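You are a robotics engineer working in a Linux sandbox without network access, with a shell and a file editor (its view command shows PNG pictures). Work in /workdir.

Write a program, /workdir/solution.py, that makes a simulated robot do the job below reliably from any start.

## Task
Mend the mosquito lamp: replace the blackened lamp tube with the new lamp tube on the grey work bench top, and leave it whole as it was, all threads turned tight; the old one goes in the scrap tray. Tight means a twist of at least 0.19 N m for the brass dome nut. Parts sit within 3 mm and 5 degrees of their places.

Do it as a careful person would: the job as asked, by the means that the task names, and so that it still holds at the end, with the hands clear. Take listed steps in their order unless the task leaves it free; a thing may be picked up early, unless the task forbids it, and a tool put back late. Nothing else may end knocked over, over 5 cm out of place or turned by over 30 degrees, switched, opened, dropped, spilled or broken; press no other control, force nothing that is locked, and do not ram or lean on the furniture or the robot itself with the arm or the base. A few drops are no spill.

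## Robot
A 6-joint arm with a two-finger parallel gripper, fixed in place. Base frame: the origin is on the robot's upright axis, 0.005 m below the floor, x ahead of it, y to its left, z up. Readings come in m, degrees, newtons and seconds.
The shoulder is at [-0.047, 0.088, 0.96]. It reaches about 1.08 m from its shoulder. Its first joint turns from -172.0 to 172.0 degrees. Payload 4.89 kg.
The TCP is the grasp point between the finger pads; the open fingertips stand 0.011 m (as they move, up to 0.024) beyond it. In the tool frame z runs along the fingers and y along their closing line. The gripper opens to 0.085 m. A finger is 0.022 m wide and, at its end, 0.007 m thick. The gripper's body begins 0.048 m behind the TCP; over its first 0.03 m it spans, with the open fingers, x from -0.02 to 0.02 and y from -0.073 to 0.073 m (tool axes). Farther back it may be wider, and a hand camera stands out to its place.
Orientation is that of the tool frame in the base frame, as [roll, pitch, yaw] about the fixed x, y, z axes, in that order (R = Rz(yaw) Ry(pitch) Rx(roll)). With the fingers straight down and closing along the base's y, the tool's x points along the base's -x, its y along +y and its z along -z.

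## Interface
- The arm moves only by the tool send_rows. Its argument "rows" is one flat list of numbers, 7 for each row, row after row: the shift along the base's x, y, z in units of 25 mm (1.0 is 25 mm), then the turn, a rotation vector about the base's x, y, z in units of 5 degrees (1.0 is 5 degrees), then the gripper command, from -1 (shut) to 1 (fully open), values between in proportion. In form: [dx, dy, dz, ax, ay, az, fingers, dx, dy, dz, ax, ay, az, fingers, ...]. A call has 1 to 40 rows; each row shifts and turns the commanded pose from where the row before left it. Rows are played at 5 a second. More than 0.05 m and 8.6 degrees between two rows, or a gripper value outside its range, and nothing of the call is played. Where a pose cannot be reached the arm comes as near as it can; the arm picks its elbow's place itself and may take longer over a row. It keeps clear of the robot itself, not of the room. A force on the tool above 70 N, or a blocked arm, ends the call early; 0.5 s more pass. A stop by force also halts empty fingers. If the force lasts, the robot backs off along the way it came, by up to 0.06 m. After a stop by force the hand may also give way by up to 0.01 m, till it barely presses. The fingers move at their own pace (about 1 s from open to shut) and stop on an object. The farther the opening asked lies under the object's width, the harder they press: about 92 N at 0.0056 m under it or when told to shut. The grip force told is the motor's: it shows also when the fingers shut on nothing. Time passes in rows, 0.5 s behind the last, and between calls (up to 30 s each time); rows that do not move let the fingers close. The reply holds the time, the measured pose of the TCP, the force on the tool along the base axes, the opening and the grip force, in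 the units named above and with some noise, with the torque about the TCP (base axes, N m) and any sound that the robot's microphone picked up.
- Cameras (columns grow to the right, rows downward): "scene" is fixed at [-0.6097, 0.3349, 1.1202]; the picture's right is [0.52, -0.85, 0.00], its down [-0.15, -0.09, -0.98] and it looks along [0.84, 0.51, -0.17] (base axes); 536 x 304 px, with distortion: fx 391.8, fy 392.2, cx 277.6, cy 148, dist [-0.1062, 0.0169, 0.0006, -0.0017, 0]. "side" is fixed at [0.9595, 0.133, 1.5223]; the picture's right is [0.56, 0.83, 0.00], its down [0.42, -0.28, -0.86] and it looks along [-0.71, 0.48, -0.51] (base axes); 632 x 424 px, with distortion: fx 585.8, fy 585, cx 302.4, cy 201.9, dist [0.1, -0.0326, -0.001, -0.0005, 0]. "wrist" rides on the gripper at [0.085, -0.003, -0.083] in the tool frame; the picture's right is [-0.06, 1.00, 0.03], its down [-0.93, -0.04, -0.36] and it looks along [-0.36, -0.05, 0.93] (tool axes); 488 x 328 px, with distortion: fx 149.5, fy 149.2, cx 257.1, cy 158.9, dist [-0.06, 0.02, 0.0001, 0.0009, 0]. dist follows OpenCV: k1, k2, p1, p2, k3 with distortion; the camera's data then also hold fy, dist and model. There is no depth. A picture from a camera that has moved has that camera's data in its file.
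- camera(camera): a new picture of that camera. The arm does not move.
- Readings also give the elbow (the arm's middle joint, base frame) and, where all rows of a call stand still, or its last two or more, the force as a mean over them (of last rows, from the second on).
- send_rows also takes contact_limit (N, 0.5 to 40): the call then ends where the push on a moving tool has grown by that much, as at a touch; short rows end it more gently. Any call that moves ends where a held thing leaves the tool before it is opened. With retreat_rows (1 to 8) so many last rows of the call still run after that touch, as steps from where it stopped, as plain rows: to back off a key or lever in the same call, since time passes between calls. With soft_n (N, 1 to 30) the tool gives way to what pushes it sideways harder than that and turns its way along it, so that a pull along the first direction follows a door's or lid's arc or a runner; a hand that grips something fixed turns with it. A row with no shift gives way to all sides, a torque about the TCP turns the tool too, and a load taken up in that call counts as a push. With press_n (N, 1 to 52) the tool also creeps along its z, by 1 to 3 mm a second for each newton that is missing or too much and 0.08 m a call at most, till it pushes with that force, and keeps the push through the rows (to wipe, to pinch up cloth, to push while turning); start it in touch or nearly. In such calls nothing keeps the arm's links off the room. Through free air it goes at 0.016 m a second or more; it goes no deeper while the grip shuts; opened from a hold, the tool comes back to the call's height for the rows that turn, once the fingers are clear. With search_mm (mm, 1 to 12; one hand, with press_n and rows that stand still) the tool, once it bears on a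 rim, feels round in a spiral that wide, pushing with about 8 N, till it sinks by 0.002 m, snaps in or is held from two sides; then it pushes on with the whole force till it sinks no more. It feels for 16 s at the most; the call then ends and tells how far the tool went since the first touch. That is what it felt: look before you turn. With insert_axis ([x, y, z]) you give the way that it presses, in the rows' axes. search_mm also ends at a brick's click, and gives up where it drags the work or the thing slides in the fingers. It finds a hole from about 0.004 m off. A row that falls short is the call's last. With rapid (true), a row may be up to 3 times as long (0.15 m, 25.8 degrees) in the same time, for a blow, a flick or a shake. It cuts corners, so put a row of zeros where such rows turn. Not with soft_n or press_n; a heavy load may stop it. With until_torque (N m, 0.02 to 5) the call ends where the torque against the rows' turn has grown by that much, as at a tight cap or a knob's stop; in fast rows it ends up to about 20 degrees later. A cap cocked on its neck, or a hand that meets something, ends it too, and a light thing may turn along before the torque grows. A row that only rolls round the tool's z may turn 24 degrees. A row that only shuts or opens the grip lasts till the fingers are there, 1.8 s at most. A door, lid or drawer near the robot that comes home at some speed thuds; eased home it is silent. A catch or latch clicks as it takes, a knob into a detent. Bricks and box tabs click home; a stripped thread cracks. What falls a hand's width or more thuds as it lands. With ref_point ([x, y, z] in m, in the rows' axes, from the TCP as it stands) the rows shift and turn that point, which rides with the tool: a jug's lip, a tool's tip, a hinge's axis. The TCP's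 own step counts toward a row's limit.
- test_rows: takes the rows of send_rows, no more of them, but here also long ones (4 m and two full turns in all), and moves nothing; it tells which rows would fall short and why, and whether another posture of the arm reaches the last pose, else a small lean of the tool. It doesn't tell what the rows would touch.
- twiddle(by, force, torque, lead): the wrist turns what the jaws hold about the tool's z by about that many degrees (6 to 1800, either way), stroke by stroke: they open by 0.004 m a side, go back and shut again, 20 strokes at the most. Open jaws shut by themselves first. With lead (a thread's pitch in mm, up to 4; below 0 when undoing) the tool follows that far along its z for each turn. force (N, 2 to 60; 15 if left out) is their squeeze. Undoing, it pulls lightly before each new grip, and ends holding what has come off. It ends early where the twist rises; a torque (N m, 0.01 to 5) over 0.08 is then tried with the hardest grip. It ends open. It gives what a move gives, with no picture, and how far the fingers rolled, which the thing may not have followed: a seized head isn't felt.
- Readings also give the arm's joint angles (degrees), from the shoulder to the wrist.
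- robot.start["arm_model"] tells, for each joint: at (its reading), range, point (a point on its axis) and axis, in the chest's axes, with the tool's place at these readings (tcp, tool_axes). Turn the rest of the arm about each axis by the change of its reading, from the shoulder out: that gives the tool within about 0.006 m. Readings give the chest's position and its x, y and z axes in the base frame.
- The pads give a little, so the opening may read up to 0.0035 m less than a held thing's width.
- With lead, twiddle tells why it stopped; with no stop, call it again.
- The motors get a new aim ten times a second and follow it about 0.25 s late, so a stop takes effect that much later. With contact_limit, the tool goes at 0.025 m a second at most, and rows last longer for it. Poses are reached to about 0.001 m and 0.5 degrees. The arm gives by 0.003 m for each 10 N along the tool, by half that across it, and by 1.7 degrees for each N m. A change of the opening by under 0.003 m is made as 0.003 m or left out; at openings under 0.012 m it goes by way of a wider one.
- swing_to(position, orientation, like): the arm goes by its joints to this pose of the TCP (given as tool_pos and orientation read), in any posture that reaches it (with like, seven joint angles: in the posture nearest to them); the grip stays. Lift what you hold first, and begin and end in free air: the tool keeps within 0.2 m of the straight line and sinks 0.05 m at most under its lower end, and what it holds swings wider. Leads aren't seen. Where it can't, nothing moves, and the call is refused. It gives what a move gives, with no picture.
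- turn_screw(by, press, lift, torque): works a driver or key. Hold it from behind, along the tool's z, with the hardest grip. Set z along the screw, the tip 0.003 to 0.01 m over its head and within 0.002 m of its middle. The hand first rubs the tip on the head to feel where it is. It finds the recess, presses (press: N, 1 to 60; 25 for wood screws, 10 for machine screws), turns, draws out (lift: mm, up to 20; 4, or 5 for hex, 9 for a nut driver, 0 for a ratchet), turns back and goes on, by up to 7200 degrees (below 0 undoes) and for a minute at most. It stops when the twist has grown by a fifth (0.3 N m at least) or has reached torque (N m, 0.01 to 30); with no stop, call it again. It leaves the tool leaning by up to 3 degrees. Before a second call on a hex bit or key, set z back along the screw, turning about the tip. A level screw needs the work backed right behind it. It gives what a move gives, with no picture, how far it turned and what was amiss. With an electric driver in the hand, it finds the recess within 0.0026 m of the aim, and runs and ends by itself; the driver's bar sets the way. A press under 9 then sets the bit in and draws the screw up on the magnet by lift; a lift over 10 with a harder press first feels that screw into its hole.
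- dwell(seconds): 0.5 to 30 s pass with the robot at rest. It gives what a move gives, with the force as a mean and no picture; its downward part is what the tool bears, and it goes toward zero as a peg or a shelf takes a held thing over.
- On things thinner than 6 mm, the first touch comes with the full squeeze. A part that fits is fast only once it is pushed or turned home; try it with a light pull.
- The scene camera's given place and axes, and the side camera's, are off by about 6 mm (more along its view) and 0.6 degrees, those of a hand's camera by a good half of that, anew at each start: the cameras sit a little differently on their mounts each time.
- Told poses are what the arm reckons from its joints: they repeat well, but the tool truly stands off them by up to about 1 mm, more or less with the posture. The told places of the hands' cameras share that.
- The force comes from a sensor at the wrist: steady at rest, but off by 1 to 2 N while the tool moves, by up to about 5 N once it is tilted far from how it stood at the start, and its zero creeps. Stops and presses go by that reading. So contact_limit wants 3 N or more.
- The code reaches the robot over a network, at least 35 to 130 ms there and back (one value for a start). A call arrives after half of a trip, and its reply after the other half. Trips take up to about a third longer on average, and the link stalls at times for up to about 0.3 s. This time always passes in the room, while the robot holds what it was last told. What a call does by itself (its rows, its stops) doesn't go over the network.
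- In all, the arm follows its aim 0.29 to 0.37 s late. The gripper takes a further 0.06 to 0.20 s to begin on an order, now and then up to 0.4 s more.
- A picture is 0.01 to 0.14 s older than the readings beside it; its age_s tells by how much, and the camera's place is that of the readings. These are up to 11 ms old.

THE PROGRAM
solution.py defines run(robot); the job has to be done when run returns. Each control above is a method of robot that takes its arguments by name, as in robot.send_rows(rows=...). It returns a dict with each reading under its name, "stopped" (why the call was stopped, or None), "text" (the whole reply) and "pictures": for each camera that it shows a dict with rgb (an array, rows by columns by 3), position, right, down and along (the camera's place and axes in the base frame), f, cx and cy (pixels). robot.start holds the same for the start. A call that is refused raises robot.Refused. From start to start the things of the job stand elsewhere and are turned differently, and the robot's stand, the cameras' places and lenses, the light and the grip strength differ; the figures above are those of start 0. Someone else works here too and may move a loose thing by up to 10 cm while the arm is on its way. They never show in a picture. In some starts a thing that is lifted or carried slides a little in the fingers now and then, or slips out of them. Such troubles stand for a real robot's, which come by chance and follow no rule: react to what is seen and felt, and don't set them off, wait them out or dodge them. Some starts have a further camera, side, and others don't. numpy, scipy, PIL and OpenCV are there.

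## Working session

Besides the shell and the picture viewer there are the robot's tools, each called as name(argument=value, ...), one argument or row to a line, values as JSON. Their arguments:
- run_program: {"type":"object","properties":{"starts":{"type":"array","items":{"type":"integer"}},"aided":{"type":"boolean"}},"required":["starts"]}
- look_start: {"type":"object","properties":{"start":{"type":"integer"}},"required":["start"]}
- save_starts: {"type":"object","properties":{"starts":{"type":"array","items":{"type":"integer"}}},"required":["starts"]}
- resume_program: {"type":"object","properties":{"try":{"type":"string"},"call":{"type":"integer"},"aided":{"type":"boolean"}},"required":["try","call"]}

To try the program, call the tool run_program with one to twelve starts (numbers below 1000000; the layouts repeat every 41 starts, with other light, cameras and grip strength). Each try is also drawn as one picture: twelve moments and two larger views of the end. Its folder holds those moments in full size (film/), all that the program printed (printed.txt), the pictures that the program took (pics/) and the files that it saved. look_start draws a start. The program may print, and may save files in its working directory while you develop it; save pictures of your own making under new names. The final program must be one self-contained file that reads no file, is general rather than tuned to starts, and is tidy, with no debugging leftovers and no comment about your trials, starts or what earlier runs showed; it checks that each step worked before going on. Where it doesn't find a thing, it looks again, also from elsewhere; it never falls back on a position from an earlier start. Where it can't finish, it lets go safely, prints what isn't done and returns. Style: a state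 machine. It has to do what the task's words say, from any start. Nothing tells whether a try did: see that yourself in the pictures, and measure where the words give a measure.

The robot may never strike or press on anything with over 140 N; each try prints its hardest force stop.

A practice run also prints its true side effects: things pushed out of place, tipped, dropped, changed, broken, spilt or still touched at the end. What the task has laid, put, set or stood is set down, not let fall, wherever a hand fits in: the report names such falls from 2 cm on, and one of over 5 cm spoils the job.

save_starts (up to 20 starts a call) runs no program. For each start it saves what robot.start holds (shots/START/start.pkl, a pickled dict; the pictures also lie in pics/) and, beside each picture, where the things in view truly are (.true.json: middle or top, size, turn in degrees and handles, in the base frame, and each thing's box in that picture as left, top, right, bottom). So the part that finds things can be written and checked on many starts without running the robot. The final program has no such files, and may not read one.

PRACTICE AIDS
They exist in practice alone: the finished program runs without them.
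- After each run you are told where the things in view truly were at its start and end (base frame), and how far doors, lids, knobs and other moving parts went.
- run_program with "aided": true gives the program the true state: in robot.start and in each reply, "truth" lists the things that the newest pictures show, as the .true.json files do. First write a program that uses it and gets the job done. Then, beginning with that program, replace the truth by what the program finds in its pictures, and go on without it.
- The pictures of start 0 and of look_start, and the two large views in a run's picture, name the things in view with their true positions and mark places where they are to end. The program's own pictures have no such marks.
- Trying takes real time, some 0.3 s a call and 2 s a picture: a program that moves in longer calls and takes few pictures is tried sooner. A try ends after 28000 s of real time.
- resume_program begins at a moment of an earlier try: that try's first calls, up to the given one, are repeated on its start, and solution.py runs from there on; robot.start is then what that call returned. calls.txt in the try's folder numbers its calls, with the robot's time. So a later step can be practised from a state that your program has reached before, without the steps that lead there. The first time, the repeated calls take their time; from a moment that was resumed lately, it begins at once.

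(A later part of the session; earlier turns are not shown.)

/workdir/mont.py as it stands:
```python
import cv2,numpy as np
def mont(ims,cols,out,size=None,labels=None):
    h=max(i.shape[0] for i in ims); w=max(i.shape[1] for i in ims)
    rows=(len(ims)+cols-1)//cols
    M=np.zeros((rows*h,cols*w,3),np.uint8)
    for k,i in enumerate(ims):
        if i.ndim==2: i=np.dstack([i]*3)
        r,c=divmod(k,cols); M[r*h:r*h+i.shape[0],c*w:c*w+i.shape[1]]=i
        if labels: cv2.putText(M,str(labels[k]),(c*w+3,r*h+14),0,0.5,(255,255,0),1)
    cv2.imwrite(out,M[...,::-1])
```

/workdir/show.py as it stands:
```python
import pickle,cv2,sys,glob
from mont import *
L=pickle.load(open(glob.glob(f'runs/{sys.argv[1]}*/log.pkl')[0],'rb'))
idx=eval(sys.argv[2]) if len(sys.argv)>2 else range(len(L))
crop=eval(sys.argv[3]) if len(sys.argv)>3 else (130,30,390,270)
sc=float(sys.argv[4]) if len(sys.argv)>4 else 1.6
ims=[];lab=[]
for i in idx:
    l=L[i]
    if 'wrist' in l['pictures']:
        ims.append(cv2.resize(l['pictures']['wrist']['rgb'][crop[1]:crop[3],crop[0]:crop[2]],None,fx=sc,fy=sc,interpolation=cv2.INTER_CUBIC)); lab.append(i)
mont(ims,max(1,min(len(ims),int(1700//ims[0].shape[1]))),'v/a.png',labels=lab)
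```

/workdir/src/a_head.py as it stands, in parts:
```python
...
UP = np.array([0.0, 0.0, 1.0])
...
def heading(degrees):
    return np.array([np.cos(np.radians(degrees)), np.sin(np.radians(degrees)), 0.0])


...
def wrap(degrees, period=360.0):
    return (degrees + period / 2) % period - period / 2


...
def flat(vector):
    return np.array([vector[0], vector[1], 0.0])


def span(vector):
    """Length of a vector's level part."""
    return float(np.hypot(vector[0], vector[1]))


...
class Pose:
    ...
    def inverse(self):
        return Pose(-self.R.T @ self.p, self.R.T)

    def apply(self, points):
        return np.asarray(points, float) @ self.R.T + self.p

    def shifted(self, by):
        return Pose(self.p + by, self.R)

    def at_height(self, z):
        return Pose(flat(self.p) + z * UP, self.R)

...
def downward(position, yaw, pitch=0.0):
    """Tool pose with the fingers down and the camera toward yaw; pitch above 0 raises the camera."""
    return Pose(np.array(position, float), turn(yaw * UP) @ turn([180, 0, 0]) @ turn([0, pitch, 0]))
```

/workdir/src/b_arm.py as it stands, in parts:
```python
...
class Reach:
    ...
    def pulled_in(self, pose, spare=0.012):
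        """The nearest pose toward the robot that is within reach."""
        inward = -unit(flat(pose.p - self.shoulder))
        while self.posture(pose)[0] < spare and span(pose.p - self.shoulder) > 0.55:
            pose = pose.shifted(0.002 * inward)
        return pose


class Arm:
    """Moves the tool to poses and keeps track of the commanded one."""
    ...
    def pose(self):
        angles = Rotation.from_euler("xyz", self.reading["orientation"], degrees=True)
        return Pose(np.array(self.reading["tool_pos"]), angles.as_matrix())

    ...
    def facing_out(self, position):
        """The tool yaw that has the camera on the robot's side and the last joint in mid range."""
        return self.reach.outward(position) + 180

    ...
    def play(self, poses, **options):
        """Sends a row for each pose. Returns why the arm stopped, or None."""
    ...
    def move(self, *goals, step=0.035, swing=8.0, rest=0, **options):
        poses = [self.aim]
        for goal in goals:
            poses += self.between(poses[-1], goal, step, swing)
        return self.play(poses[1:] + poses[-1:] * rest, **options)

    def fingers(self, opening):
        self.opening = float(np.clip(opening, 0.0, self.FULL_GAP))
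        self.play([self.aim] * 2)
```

View /workdir/v/a.png

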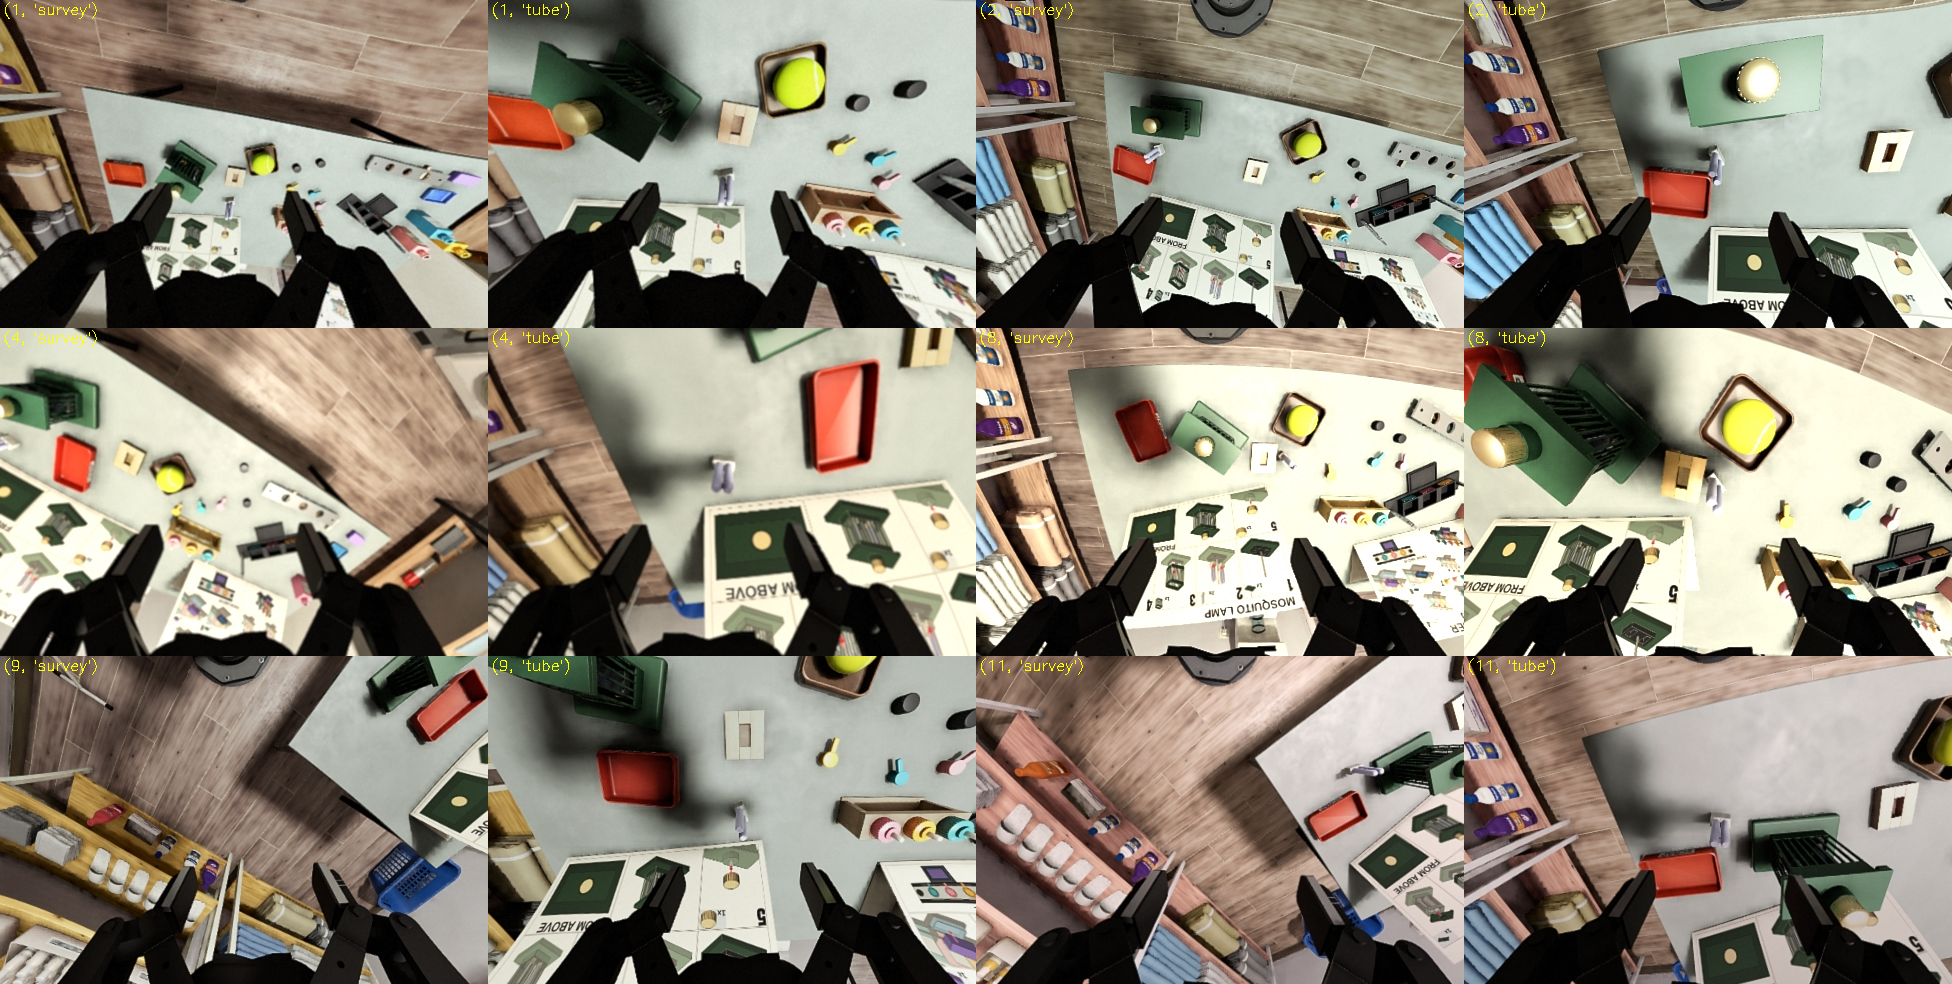

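```bash
cd /workdir; cat > dev.py <<'E'

import pickle
class Dev:
    def __init__(s,robot):
        s.r=robot; s.A=Arm(robot); s.log=[]
    def pic(s,tag='',cam='wrist'):
        r=s.r.camera(camera=cam); r['tag']=tag; s.log.append(r); return r['truth']
    def tr(s,name,near=None,show=True):
        T=[t for t in s.pic(name) if t['name']==name and 'centre' in t]
        if not T: T=[t for t in s.pic(name,'scene') if t['name']==name and 'centre' in t]
        if near is not None: T.sort(key=lambda t:span(np.array(t['centre'])-near))
        t=T[0]
        if show: print('    ',name,t['centre'],t['yaw'],t['tilt'],t['foot_top_z'])
        return flat(t['centre'])+t['foot_top_z'][0]*UP,t['yaw']
    def say(s,tag):
        l=s.A.reading
        print(tag,l['t'],l['tool_pos'],l['orientation'],'F',l.get('mean force',l['contact_force']),'T',l['torque'],l['finger_gap'],l['grasp_force'],(l['stopped'] or '')[:50],{k:v for k,v in l.items() if k not in ('t','mean force','tool_pos','orientation','contact_force','torque','finger_gap','grasp_force','joint angles','stopped','pictures','text','elbow','chest position','chest axes','truth','arm_model') and k[:6] not in ('joints','stoppe')} or '')
    def save(s): pickle.dump(s.log,open('log.pkl','wb'))
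E
cat > e7.py <<'E'
def run(robot):
    D=Dev(robot); A=D.A; c=np.array([0.078,0.703,0.745]); yaw=-35; ex=heading(yaw); ey=heading(yaw+90)
    A.move(A.aim.shifted(0.05*UP))
    p=np.array([0.22,0.72,0.745])
    A.move(downward(p+0.25*UP,270),downward(p+0.04*UP,270))
    for g in (0.085,0.055,0.027,0):
        A.fingers(g); A.move(downward(p+0.03*UP,270)); A.move(downward(p,270),step=0.001,contact_limit=3); D.say('touch'); A.move(downward(p+0.04*UP,270))
    A.fingers(0.04); A.move(downward(p+0.25*UP,270),downward([0,0.84,0.99],265))
    q,ty=D.tr('lamp tube',np.array([-0.016,0.925,0]))
    G=downward(q+0.08*UP,ty+90,-15); G=G.shifted(-0.012*G.R[:,2])
    A.move(G.shifted(0.06*UP),G); A.fingers(0.015); A.fingers(0.009); D.say('grip'); D.tr('lamp tube',q)
    A.move(G.shifted(0.2*UP-0.05*heading(90))); G2=G.shifted(p-q)
    A.move(G2.shifted(0.2*UP),G2.shifted(0.01*UP)); A.move(G2.shifted(-0.01*UP),step=0.001,contact_limit=3); D.say('stand'); D.tr('lamp tube',p)
    A.fingers(0.045); A.move(G2.shifted(0.07*UP)); q,ty=D.tr('lamp tube',p)
    A.move(downward(q+0.17*UP,ty+180),downward(q+0.09*UP,ty+180)); A.fingers(0.022); D.say('grip'); D.tr('lamp tube',p)
    t=c+ex*0.0223
    A.move(downward(q+0.25*UP,ty+180),downward(t+0.25*UP+0.03*ex,yaw),downward(t+0.14*UP+0.03*ex,yaw),downward(t+0.13*UP,yaw)); D.tr('lamp tube',t)
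    def probe(t,y,top,low,offs):
        for e,n in ((ex,'x'),(ey,'y')):
            for o in offs:
                A.move(downward(t+top*UP+o*1e-3*e,y)); A.move(downward(t+low*UP+o*1e-3*e,y),step=0.001,contact_limit=3)
                P=A.pose; d=P.p-t
                print(n,o,'at %.1f %.1f z %.1f'%(d@ex*1e3,d@ey*1e3,d[2]*1e3),'lean %.1f %.1f'%(P.R[:,2]@ex*100,P.R[:,2]@ey*100),A.force,bool(A.reading['stopped']))
                A.move(A.aim.at_height(t[2]+top))
    probe(t,yaw,0.127,0.117,(-3,-2,-1,0,1,2,3))
    A.move(downward(t+0.127*UP,yaw));D.tr('lamp tube',t); A.move(downward(t+0.1*UP,yaw),step=0.001,contact_limit=3); D.say('in'); D.tr('lamp tube',t)
    A.fingers(0); D.say('hard')
    A.fingers(0.04); A.move(downward(t+0.22*UP,yaw)); D.tr('lamp tube',t)
    A.fingers(0.075); A.move(downward([-0.1,0.66,0.96],145)); q,y=D.tr('lamp cage')
    A.move(downward(q+0.105*UP,y+180)); A.fingers(0.049); D.say('grip')
    A.move(downward(q+0.29*UP,y+180),downward(c+0.29*UP,145),downward(c+0.145*UP,145)); D.tr('lamp cage')
    probe(c,145,0.142,0.132,(-3,-2,-1,0,1,2,3))
    A.move(downward(c+0.142*UP,145));D.tr('lamp cage'); A.move(downward(c+0.11*UP,145),step=0.001,contact_limit=3); D.say('in'); D.tr('lamp cage')
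    A.fingers(0.075); A.move(downward(c+0.22*UP,145),downward([0.07,0.86,0.94],145)); q,y=D.tr('lamp roof')
    A.fingers(0.045); A.move(downward(q+0.04*UP,y+180)); A.move(downward(q+0.02*UP,y+180),step=0.001,contact_limit=3); D.say('plate')
    A.move(A.aim.shifted(0.002*UP)); A.fingers(0.026); D.say('grip'); h=A.pose.p[2]-c[2]
    A.move(downward(q+0.21*UP,145),downward(c+0.21*UP,145)); D.tr('lamp roof')
    probe(c,145,0.158+h,0.145+h,(-3,-2,-1,0,1,2,3))
    A.move(downward(c+0.2*UP,145));D.tr('lamp roof'); A.move(downward(c+0.14*UP,145),step=0.001,contact_limit=3); D.say('in'); D.tr('lamp roof')
    A.fingers(0.045); A.move(downward(c+0.22*UP,145),downward([-0.017,0.795,0.94],145)); q,y=D.tr('brass dome nut')
    A.move(downward(q+0.028*UP,145)); A.fingers(0.022); D.say('grip')
    A.move(downward(q+0.21*UP,145),downward(c+0.21*UP,55)); D.tr('brass dome nut')
    probe(c,55,0.192,0.178,(-3,-2,-1,1,2,3))
    A.move(downward(c+0.192*UP,55)); A.move(downward(c+0.14*UP,55),step=0.001,contact_limit=3); D.say('on'); D.tr('brass dome nut')
    for k in range(10):
        s=A.move(downward(A.aim.p,100),press_n=4,until_torque=0.08); D.say('turn')
        if s: break
        A.fingers(0.04); A.move(downward(A.aim.p,55),swing=23); A.fingers(0.022)
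    D.tr('brass dome nut');D.tr('lamp roof')
    A.fingers(0); A.play([A.aim]*5,press_n=25); D.say('press')
    for k in range(14):
        A.move(downward(A.aim.p,A.aim.yaw-2),press_n=25); D.say('t')
        if A.reading['torque'][2]>0.35: break
    D.tr('brass dome nut');D.tr('lamp roof'); D.tr('lamp cage'); D.tr('mosquito lamp base')
    A.fingers(0.06); A.move(A.aim.shifted(0.1*UP))
    D.save()
E
cat src/a_head.py src/b_arm.py dev.py e7.py > solution.py
```

```text
(no output)
```

resume_program(
  try="006_start0",
  call=241,
  aided=true,
)

```text
start 0: the program ran to its end; ended at 826 s after 288 calls; force stops 0; side effects: none; picture: runs/008_start0/film.png
truly, at the start (base frame, m): mosquito lamp base middle [0.078, 0.703, 0.825], turned -35.0 degrees; lamp tube middle [-0.016, 0.925, 0.793], turned 175.0 degrees; lamp tube middle [0.059, 0.716, 0.812], turned -35.0 degrees; lamp cage middle [0.078, 0.703, 0.819], turned -35.0 degrees; lamp roof middle [0.078, 0.703, 0.88], turned -35.0 degrees; brass dome nut middle [0.078, 0.703, 0.903], turned 88.0 degrees; blackened lamp tube middle [0.096, 0.69, 0.812], turned -35.0 degrees; scrap tray top [0.222, 0.839, 0.749], turned 0.0 degrees
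truly, at the end (base frame, m): mosquito lamp base middle [0.077, 0.702, 0.825], turned -35.0 degrees; lamp tube middle [0.177, 0.625, 0.752], turned -34.0 degrees; lamp tube middle [0.059, 0.715, 0.812], turned -35.0 degrees; lamp cage middle [0.077, 0.703, 0.819], turned -35.0 degrees; lamp roof middle [0.077, 0.703, 0.88], turned -35.0 degrees; brass dome nut middle [0.077, 0.702, 0.904], turned 43.0 degrees; blackened lamp tube middle [0.209, 0.836, 0.756], turned 3.0 degrees; scrap tray top [0.221, 0.839, 0.749], turned 0.0 degrees; scrap tray middle [0.221, 0.839, 0.758], turned 0.0 degrees; tennis ball middle [-0.208, 0.721, 0.782], turned -59.0 degrees; brown lost property dish middle [-0.208, 0.721, 0.758], turned -59.0 degrees; lamp leaflet middle [0.054, 1.12, 0.872], turned -3.0 degrees
3] F [-3.9, -0.2, 4.4] T [0.02, -0.15, 0.01] 0.0267 48.3  
turn 783.1 [0.0776, 0.7027, 0.9189] [-179.9, -0.2, 100.0] F [-2.4, -2.4, 2.8] T [-0.05, -0.1, 0.01] 0.0267 51.9  
turn 798.5 [0.0776, 0.7034, 0.9167] [180.0, -0.4, 100.3] F [-1.6, 1.4, 3.6] T [0.04, -0.28, 0.01] 0.0267 52.5  
turn 806.3 [0.0782, 0.7026, 0.9154] [-179.8, 0.0, 47.1] F [0.3, 0.8, 0.6] T [-0.09, -0.1, 0.0] 0.0267 52.3 stopped in row 3: the torque grew by the amount as 
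     brass dome nut [0.077, 0.702, 0.904] 70.0 0 [0.894, 0.914]
     lamp roof [0.077, 0.703, 0.88] -36.0 0 [0.868, 0.892]
press 809.2 [0.0782, 0.7026, 0.9154] [-179.8, -0.1, 47.2] F [-1.29, -3.47, 19.79] T [-0.29, 0.0, 0.0] 0.0267 88.1  
t 810.1 [0.0782, 0.7026, 0.9154] [-179.8, -0.2, 45.3] F [-1.4, -4.5, 24.5] T [-0.34, -0.04, 0.04] 0.0267 88.1  
t 811.0 [0.0782, 0.7026, 0.9154] [-179.8, -0.2, 43.3] F [-1.4, -5.7, 24.2] T [-0.07, 0.06, 0.03] 0.0267 88.1  
t 811.9 [0.0782, 0.7026, 0.9154] [-179.9, -0.3, 41.3] F [-1.2, -5.8, 26.3] T [-0.16, 0.12, 0.02] 0.0267 88.3  
t 812.8 [0.0782, 0.7025, 0.9154] [-179.8, -0.3, 39.2] F [-1.5, -4.7, 24.8] T [-0.35, -0.05, 0.04] 0.0267 88.2  
t 813.7 [0.0782, 0.7025, 0.9154] [-179.8, -0.3, 37.2] F [-2.0, -5.3, 24.4] T [-0.18, -0.28, 0.05] 0.0267 88.4  
t 814.6 [0.0783, 0.7025, 0.9154] [-179.8, -0.3, 35.3] F [-1.9, -5.8, 26.3] T [-0.21, -0.23, 0.04] 0.0267 88.7  
t 815.5 [0.0783, 0.7025, 0.9153] [-179.8, -0.3, 33.3] F [-1.9, -6.1, 24.2] T [-0.08, -0.26, 0.08] 0.0267 88.4  
t 816.4 [0.0783, 0.7025, 0.9153] [-179.8, -0.3, 31.4] F [-2.2, -5.9, 24.1] T [-0.13, -0.28, 0.06] 0.0267 88.3  
t 817.3 [0.0783, 0.7025, 0.9153] [-179.8, -0.3, 29.4] F [-1.7, -6.2, 26.0] T [-0.07, -0.11, 0.05] 0.0267 88.4  
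t 818.2 [0.0783, 0.7025, 0.9153] [-179.8, -0.2, 27.5] F [-1.8, -6.0, 26.2] T [-0.17, -0.2, 0.07] 0.0267 88.8  
t 819.1 [0.0783, 0.7025, 0.9153] [-179.8, -0.2, 25.5] F [-1.9, -5.6, 24.9] T [-0.17, -0.22, 0.08] 0.0267 88.7  
t 820.0 [0.0783, 0.7025, 0.9153] [-179.8, -0.2, 23.4] F [-2.0, -6.0, 26.5] T [-0.17, -0.23, 0.07] 0.0267 88.0  
t 820.9 [0.0783, 0.7024, 0.9153] [-179.8, -0.2, 21.3] F [-1.8, -5.0, 24.8] T [-0.29, -0.05, 0.07] 0.0267 88.1  
t 821.8 [0.0783, 0.7024, 0.9153] [-179.7, -0.2, 19.4] F [-2.1, -5.5, 24.4] T [-0.18, -0.25, 0.06] 0.0267 88.2  
     brass dome nut [0.077, 0.702, 0.904] 43.0 0 [0.894, 0.914]
     lamp roof [0.077, 0.702, 0.88] -37.0 0 [0.868, 0.892]
     lamp cage [0.077, 0.702, 0.819] -36.0 0 [0.765, 0.874]
     mosquito lamp base [0.077, 0.702, 0.825] -35.0 0 [0.745, 0.904]
```

```bash
cd /workdir; head -n -14 runs/008*/printed.txt | cut -c1-160
```

```text
touch 362.9 [0.22, 0.7203, 0.756] [-180.0, -0.2, -89.9] F [-0.2, 0.2, 0.6] T [-0.02, -0.07, 0.0] 0.0852 1.0 stopped in row 22: the force on the tool changed b 
touch 369.4 [0.2201, 0.7199, 0.765] [-180.0, 0.0, -89.9] F [-0.2, 0.4, 0.7] T [0.0, -0.06, 0.0] 0.0552 0.3 stopped in row 13: the force on the tool changed b 
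touch 375.3 [0.22, 0.7198, 0.7686] [-180.0, 0.1, -89.9] F [0.1, 0.0, 0.7] T [0.01, 0.01, 0.01] 0.0273 0.1 stopped in row 10: the force on the tool changed b 
touch 381.1 [0.2197, 0.7199, 0.769] [180.0, 0.1, -90.4] F [-0.1, 0.0, 0.4] T [0.04, -0.02, -0.01] 0.0 69.6 stopped in row 9: the force on the tool changed by 
     lamp tube [-0.016, 0.925, 0.793] 175.0 0 [0.745, 0.841]
grip 392.5 [-0.0161, 0.9221, 0.8361] [-179.9, 14.8, -94.9] F [1.18, -0.18, 0.15] T [0.01, 0.12, 0.04] 0.0117 24.0  
     lamp tube [-0.016, 0.925, 0.793] 175.0 0 [0.745, 0.841]
stand 401.5 [0.2197, 0.7175, 0.8361] [-179.9, 14.8, -94.9] F [0.8, 0.2, 0.8] T [-0.03, 0.08, 0.04] 0.0117 24.5 stopped in row 14: the force on the tool changed 
     lamp tube [0.22, 0.72, 0.793] 175.0 0 [0.745, 0.841]
     lamp tube [0.22, 0.72, 0.793] 175.0 0 [0.745, 0.841]
grip 411.1 [0.2195, 0.72, 0.8353] [-179.9, 0.2, -5.0] F [0.09, 0.15, 0.32] T [-0.01, -0.01, -0.01] 0.0249 25.4  
     lamp tube [0.22, 0.72, 0.793] 175.0 0 [0.745, 0.841]
     lamp tube [0.096, 0.69, 0.833] 150.0 0 [0.785, 0.881]
x -3 at -3.0 -0.4 z 123.2 lean 0.0 -0.2 [-0.2  0.3  0.8] True
x -2 at -2.5 0.1 z 123.5 lean -0.0 -0.2 [ 0.  -0.1  0.6] True
x -1 at -0.6 0.3 z 123.2 lean -0.0 -0.2 [-0.6  0.2  0.5] True
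x 0 at -0.5 0.1 z 123.4 lean 0.3 0.5 [-0.1  0.4  0.6] True
x 1 at 1.1 -0.8 z 123.3 lean -0.0 -0.2 [-0.2  0.   0.6] True
x 2 at 2.0 0.9 z 123.4 lean -0.0 -0.2 [-0.5 -0.1  0.8] True
x 3 at 3.0 -0.5 z 123.3 lean -0.9 0.2 [-0.5 -0.1  0.6] True
y -3 at -0.1 -3.0 z 123.4 lean 0.0 -0.2 [-0.5 -0.1  0.8] True
y -2 at -0.2 -1.9 z 123.3 lean 0.4 0.5 [-0.2  0.2  0.6] True
y -1 at 0.3 -1.0 z 123.3 lean -0.0 -0.2 [-0.5  0.   0.8] True
y 0 at -0.4 -0.1 z 123.3 lean -0.0 -0.2 [-0.8  0.1  0.4] True
y 1 at 0.2 0.7 z 123.3 lean 0.0 -0.2 [-0.1  0.1  0.7] True
y 2 at -0.1 2.5 z 123.3 lean -0.0 -0.2 [-0.7  0.1  1. ] True
y 3 at 0.0 3.0 z 123.4 lean 0.2 0.3 [-0.3  0.   1. ] True
     lamp tube [0.096, 0.69, 0.83] 150.0 0 [0.782, 0.878]
in 472.1 [0.0959, 0.6902, 0.8683] [-179.8, -0.1, -34.8] F [-0.5, 0.2, 1.1] T [0.0, -0.09, 0.0] 0.0249 26.2 stopped in row 7: the force on the tool changed by 
     lamp tube [0.096, 0.69, 0.826] 150.0 0 [0.778, 0.874]
hard 473.6 [0.096, 0.6903, 0.8684] [179.8, 0.1, -34.8] F [-0.56, -0.06, 0.75] T [0.02, -0.07, -0.01] 0.0249 86.9  
     lamp tube [0.059, 0.716, 0.812] -35.0 0 [0.765, 0.86]
     lamp cage [-0.101, 0.66, 0.8] -35.0 0 [0.745, 0.854]
grip 486.8 [-0.1005, 0.66, 0.8506] [179.8, 0.1, 144.8] F [-0.55, -0.14, 0.34] T [0.02, -0.1, -0.01] 0.0528 51.3  
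     lamp cage [0.078, 0.703, 0.829] -35.0 0 [0.774, 0.884]
x -3 at -1.9 0.8 z 136.1 lean 1.0 -0.0 [-0.2 -0.3  0.5] True
x -2 at -1.3 0.2 z 136.1 lean 0.7 0.0 [ 2.4 -1.5  0.5] True
x -1 at -0.9 -0.3 z 135.9 lean 0.2 -0.2 [ 1.9 -2.3 -0.2] True
x 0 at -0.1 -0.3 z 135.8 lean -0.7 0.2 [ 0.1 -1.1  0.5] True
x 1 at 0.1 -0.4 z 135.8 lean -0.9 0.2 [-0.2  0.2  0.7] True
x 2 at 1.4 0.3 z 135.8 lean -0.5 -0.2 [-1.7  1.2  0.4] True
x 3 at 2.3 -0.2 z 136.3 lean -1.2 0.2 [-2.3  1.9  0.9] True
y -3 at -0.2 -1.8 z 136.4 lean 1.2 0.5 [-1.1  1.2  0.2] True
y -2 at 0.3 -1.7 z 136.1 lean 0.3 0.7 [1.8 2.3 0.3] True
y -1 at -0.1 -0.8 z 135.9 lean 0.0 -0.2 [0.4 0.  0.4] True
y 0 at 0.3 -0.2 z 135.9 lean -0.2 -0.5 [0.2 0.7 1.6] True
y 1 at -0.1 0.7 z 135.6 lean -0.0 -0.5 [-0.6  0.   0.8] True
y 2 at -0.1 1.4 z 135.6 lean 0.2 -0.5 [-1.2  0.   0.5] True
y 3 at 0.0 1.9 z 135.9 lean -0.0 -1.0 [-2.6 -1.9  0.2] True
     lamp cage [0.078, 0.704, 0.826] -35.0 0 [0.771, 0.88]
in 556.5 [0.078, 0.7032, 0.8808] [179.8, 0.1, 145.1] F [-1.3, -0.6, 0.0] T [-0.16, 0.05, -0.06] 0.0528 45.5 stopped in row 9: the force on the tool changed by 
     lamp cage [0.078, 0.704, 0.82] -35.0 0 [0.765, 0.874]
     lamp roof [0.07, 0.86, 0.757] -35.0 0 [0.745, 0.768]
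plate 566.6 [0.0702, 0.8603, 0.7765] [179.8, 0.0, 145.1] F [-0.5, 0.3, 0.9] T [-0.04, -0.06, 0.0] 0.0456 0.1 stopped in row 11: the force on the tool changed b 
grip 570.0 [0.0703, 0.8604, 0.7786] [179.8, 0.1, 145.1] F [-0.42, 0.13, 0.1] T [-0.04, -0.09, 0.01] 0.0312 53.8  
     lamp roof [0.078, 0.704, 0.934] -35.0 0 [0.922, 0.945]
x -3 at -3.1 0.5 z 187.2 lean 0.2 0.3 [-0.3  0.4  0.3] True
x -2 at -2.1 0.0 z 187.1 lean -0.2 -0.3 [-0.3  0.1  0.4] True
x -1 at -1.0 -0.5 z 186.4 lean -0.2 -0.3 [-0.4  0.4 -0.3] True
x 0 at -0.1 0.2 z 178.8 lean 0.2 0.3 [-0.8  0.1 -0.2] False
x 1 at 0.5 -0.2 z 178.4 lean 0.2 0.3 [-0.5  0.2 -0.1] False
x 2 at 1.5 0.2 z 187.2 lean 0.2 0.5 [-0.8  0.2  0.7] True
x 3 at 2.8 -0.1 z 187.0 lean -0.2 -0.3 [0.  0.4 0.6] True
y -3 at 0.1 -2.8 z 187.1 lean 0.2 0.3 [0.  0.4 0.7] True
y -2 at 0.7 -1.8 z 187.1 lean -0.2 -0.3 [-0.4  0.5  1.3] True
y -1 at -0.5 -1.2 z 179.3 lean 0.2 0.3 [0.  0.5 0.2] False
y 0 at 0.1 -0.3 z 178.8 lean 0.2 0.3 [-0.2  0.   0.3] False
y 1 at -0.6 0.7 z 186.3 lean 0.2 0.3 [-0.6 -0.1 -0.4] True
y 2 at 0.0 2.6 z 187.2 lean -0.2 -0.3 [-0.6  0.3  0.6] True
y 3 at -0.1 2.2 z 187.0 lean -0.2 -0.3 [-0.3  0.2  0.7] True
     lamp roof [0.078, 0.703, 0.923] -35.0 0 [0.912, 0.935]
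in 645.9 [0.0782, 0.7029, 0.9018] [179.8, 0.1, 145.2] F [-0.2, 0.1, 1.2] T [-0.05, -0.03, -0.01] 0.0312 54.5 stopped in row 7: the force on the tool changed by 
     lamp roof [0.078, 0.703, 0.88] -35.0 0 [0.868, 0.892]
     brass dome nut [-0.017, 0.795, 0.755] -58.0 0 [0.745, 0.766]
grip 652.8 [-0.0169, 0.7953, 0.7732] [179.8, 0.0, 144.7] F [-0.37, -0.01, 0.89] T [0.01, -0.08, 0.0] 0.0267 48.2  
     brass dome nut [0.078, 0.703, 0.937] -149.0 0 [0.927, 0.948]
x -3 at -3.0 0.6 z 187.8 lean -0.2 0.0 [-0.4  0.3  0.6] True
x -2 at -2.1 0.1 z 187.8 lean -0.2 0.0 [-0.4  0.   0.8] True
x -1 at -1.6 -0.4 z 187.9 lean -0.2 0.0 [-0.2  0.7  0.8] True
x 1 at 0.4 0.4 z 186.6 lean 0.7 -0.3 [-1.1  0.3 -0.2] True
x 2 at 2.5 -0.2 z 187.7 lean -0.2 0.0 [-0.3  0.   0.7] True
x 3 at 3.4 -0.1 z 187.7 lean -0.2 0.0 [0.  0.2 0.8] True
y -3 at -0.1 -3.0 z 187.7 lean -0.2 0.0 [-0.5  0.9  0.5] True
y -2 at 0.2 -2.2 z 187.6 lean -0.2 0.0 [-0.3  0.   0.6] True
y -1 at -0.2 -0.2 z 186.5 lean 0.0 0.3 [-0.3  0.3 -0.5] True
y 1 at 0.2 0.4 z 181.4 lean 0.5 0.0 [ 0.4 -3.6  0.8] True
y 2 at 0.1 1.8 z 188.0 lean -0.2 0.3 [-0.8  0.3  0.6] True
y 3 at -0.6 3.0 z 187.9 lean 0.0 0.2 [-1.1 -0.2  0.3] True
on 715.1 [0.0784, 0.7024, 0.9268] [-180.0, 0.5, 55.0] F [0.8, -1.5, 0.1] T [0.1, 0.0, 0.02] 0.0267 47.5 stopped in row 12: the force on the tool changed b 
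     brass dome nut [0.078, 0.702, 0.908] -148.0 0 [0.898, 0.919]
turn 724.6 [0.0776, 0.7022, 0.926] [179.9, -0.3, 100.0] F [-2.5, -1.9, 3.0] T [-0.02, -0.13, 0.02] 0.0267 47.7  
turn 745.5 [0.0773, 0.7032, 0.9239] [-179.9, -0.4, 100.1] F [-3.6, 1.5, 4.7] T [-0.06, -0.17, 0.03] 0.0267 46.4  
turn 762.5 [0.0776, 0.703, 0.9212] [179.9, -0.4, 100.3] F [-3.9, -0.2, 4.4] T [0.02, -0.15, 0.01] 0.0267 48.3  
turn 783.1 [0.0776, 0.7027, 0.9189] [-179.9, -0.2, 100.0] F [-2.4, -2.4, 2.8] T [-0.05, -0.1, 0.01] 0.0267 51.9  
turn 798.5 [0.0776, 0.7034, 0.9167] [180.0, -0.4, 100.3] F [-1.6, 1.4, 3.6] T [0.04, -0.28, 0.01] 0.0267 52.5  
turn 806.3 [0.0782, 0.7026, 0.9154] [-179.8, 0.0, 47.1] F [0.3, 0.8, 0.6] T [-0.09, -0.1, 0.0] 0.0267 52.3 stopped in row 3: the torque grew by the amount as 
     brass dome nut [0.077, 0.702, 0.904] 70.0 0 [0.894, 0.914]
     lamp roof [0.077, 0.703, 0.88] -36.0 0 [0.868, 0.892]
press 809.2 [0.0782, 0.7026, 0.9154] [-179.8, -0.1, 47.2] F [-1.29, -3.47, 19.79] T [-0.29, 0.0, 0.0] 0.0267 88.1  
t 810.1 [0.0782, 0.7026, 0.9154] [-179.8, -0.2, 45.3] F [-1.4, -4.5, 24.5] T [-0.34, -0.04, 0.04] 0.0267 88.1  
t 811.0 [0.0782, 0.7026, 0.9154] [-179.8, -0.2, 43.3] F [-1.4, -5.7, 24.2] T [-0.07, 0.06, 0.03] 0.0267 88.1  
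t 811.9 [0.0782, 0.7026, 0.9154] [-179.9, -0.3, 41.3] F [-1.2, -5.8, 26.3] T [-0.16, 0.12, 0.02] 0.0267 88.3  
t 812.8 [0.0782, 0.7025, 0.9154] [-179.8, -0.3, 39.2] F [-1.5, -4.7, 24.8] T [-0.35, -0.05, 0.04] 0.0267 88.2  
```

```bash
cd /workdir; python3 show.py 008 "[4,5,8,9,10,12,14,18]" "(160,70,360,290)" 2.1; grep -n "" runs/008*/calls.txt | sed -n '268,285p' | tr '\n' ';'
```

```text
268:268 398.1 s send_rows;269:269 401.5 s send_rows;270:270 401.6 s camera;271:271 403.3 s send_rows;272:272 404.6 s send_rows;273:273 404.6 s camera;274:274 408.8 s send_rows;275:275 411.1 s send_rows;276:276 411.1 s camera;277:277 414.6 s send_rows;278:278 414.7 s camera;279:279 415.6 s send_rows;280:280 417.8 s send_rows;281:281 418.7 s send_rows;282:282 419.6 s send_rows;283:283 421.6 s send_rows;284:284 422.5 s send_rows;285:285 423.4 s send_rows;
```

View /workdir/v/a.png

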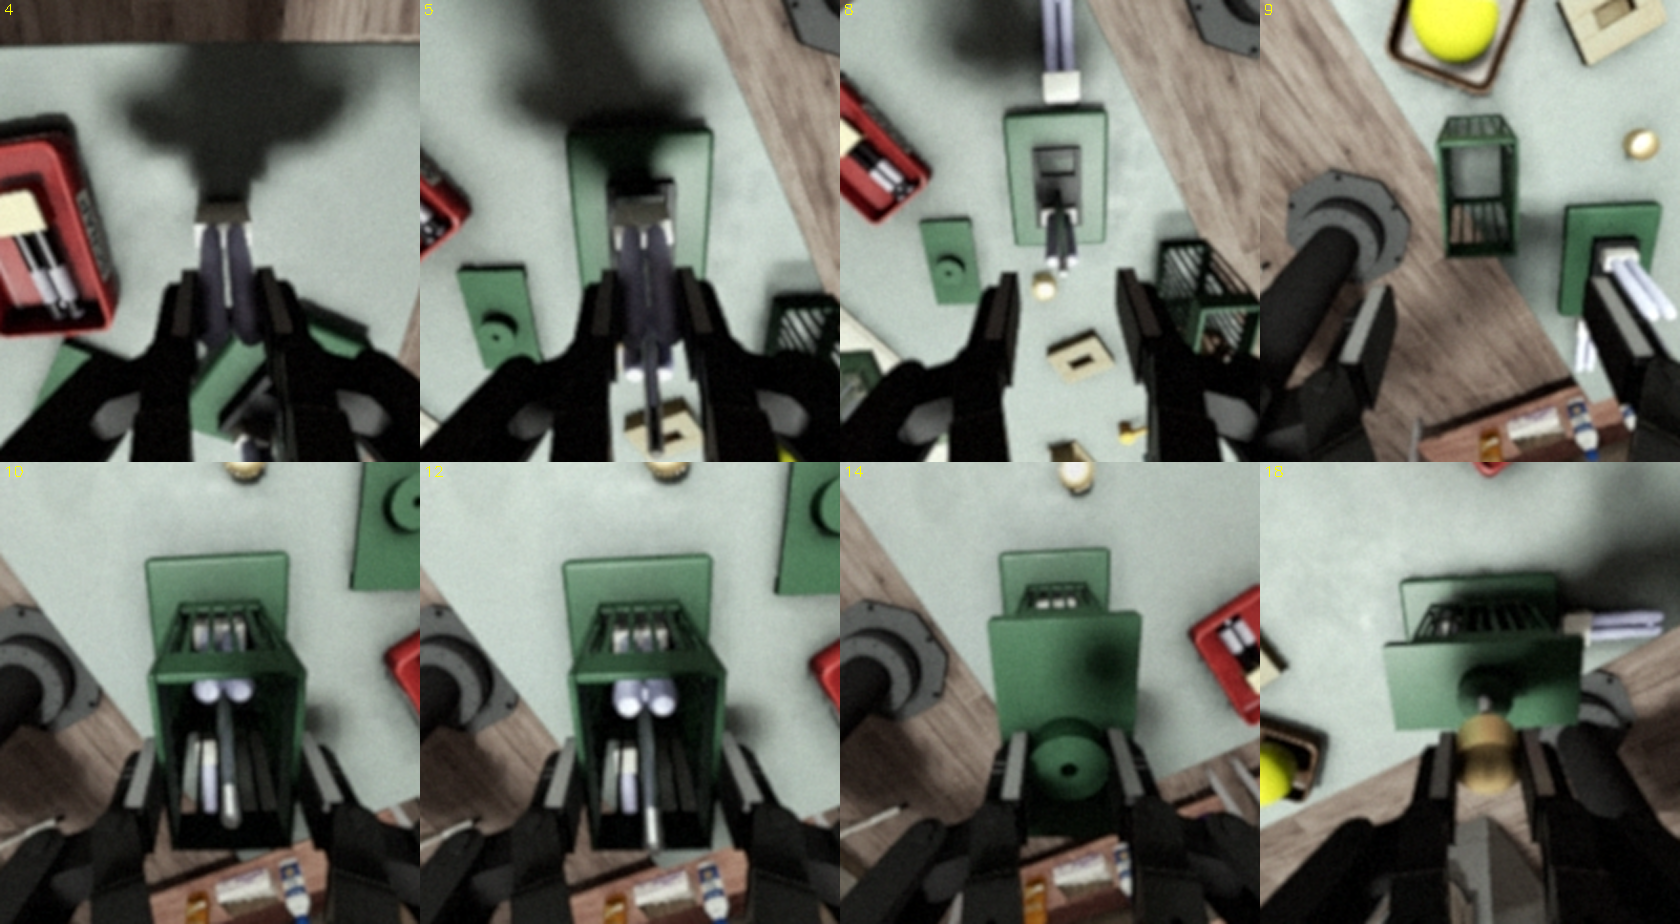

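```bash
cd /workdir
cat > e8.py <<'E'
def run(robot):
    D=Dev(robot); A=D.A
    tr=robot.start['truth']; T=lambda n:[t for t in tr if t['name']==n]
    b=T('mosquito lamp base')[0]; c=np.array(b['centre']); c[2]=b['foot_top_z'][0]
    n=[t for t in T('lamp tube') if span(np.array(t['centre'])-c)>0.05][0]; q=flat(n['centre'])+c[2]*UP
    home=q.copy(); print('tube',n['centre'],n['yaw'])
    def rel(tag):
        t=sorted([t for t in D.pic(tag) if t['name']=='lamp tube'],key=lambda t:np.linalg.norm(np.array(t['centre'])-A.pose.p))[0]
        print('  ',tag,A.reading['t'],(A.pose.inverse().apply(t['centre'])*1e3).round(0),'yaw %.0f'%wrap(t['yaw']-A.pose.yaw,180),'tilt',t['tilt'],A.gap,A.reading['stopped'] or '',A.reading.get('sound',''))
    A.fingers(0.045)
    for k in range(8):
        A.move(A.reach.pulled_in(downward(q+0.26*UP,A.facing_out(q))))
        q,y=D.tr('lamp tube',q)
        y=A.facing_out(q)+wrap(y-A.facing_out(q),180)
        G=downward(q+0.085*UP,y); A.move(G.shifted(0.15*UP),G); A.fingers(0.021); rel('grip')
        A.move(G.shifted(0.05*UP),step=0.01); rel('lift')
        if A.gap>0.023:
            A.move(G.shifted(0.15*UP),G.shifted(0.15*UP+0.03*heading(0)),G.shifted(0.15*UP),G.shifted(0.03*UP),step=0.015); rel('carry')
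        if A.gap<0.023:
            D.say('lost'); A.fingers(0.045); A.move(G.shifted(0.15*UP)); q,y=D.tr('lamp tube',q)
            if [t for t in D.log[-1]['truth'] if t['name']=='lamp tube' and t['tilt']>20]: break
            continue
        A.move(G.shifted(-0.01*UP),step=0.002,contact_limit=3); A.fingers(0.045); A.move(G.shifted(0.15*UP))
    D.save()
E
cat src/a_head.py src/b_arm.py dev.py e8.py > solution.py; sed -i 's/^    D.save()/    D.save(); print("\\n"*2100)/' solution.py
```

```text
(no output)
```

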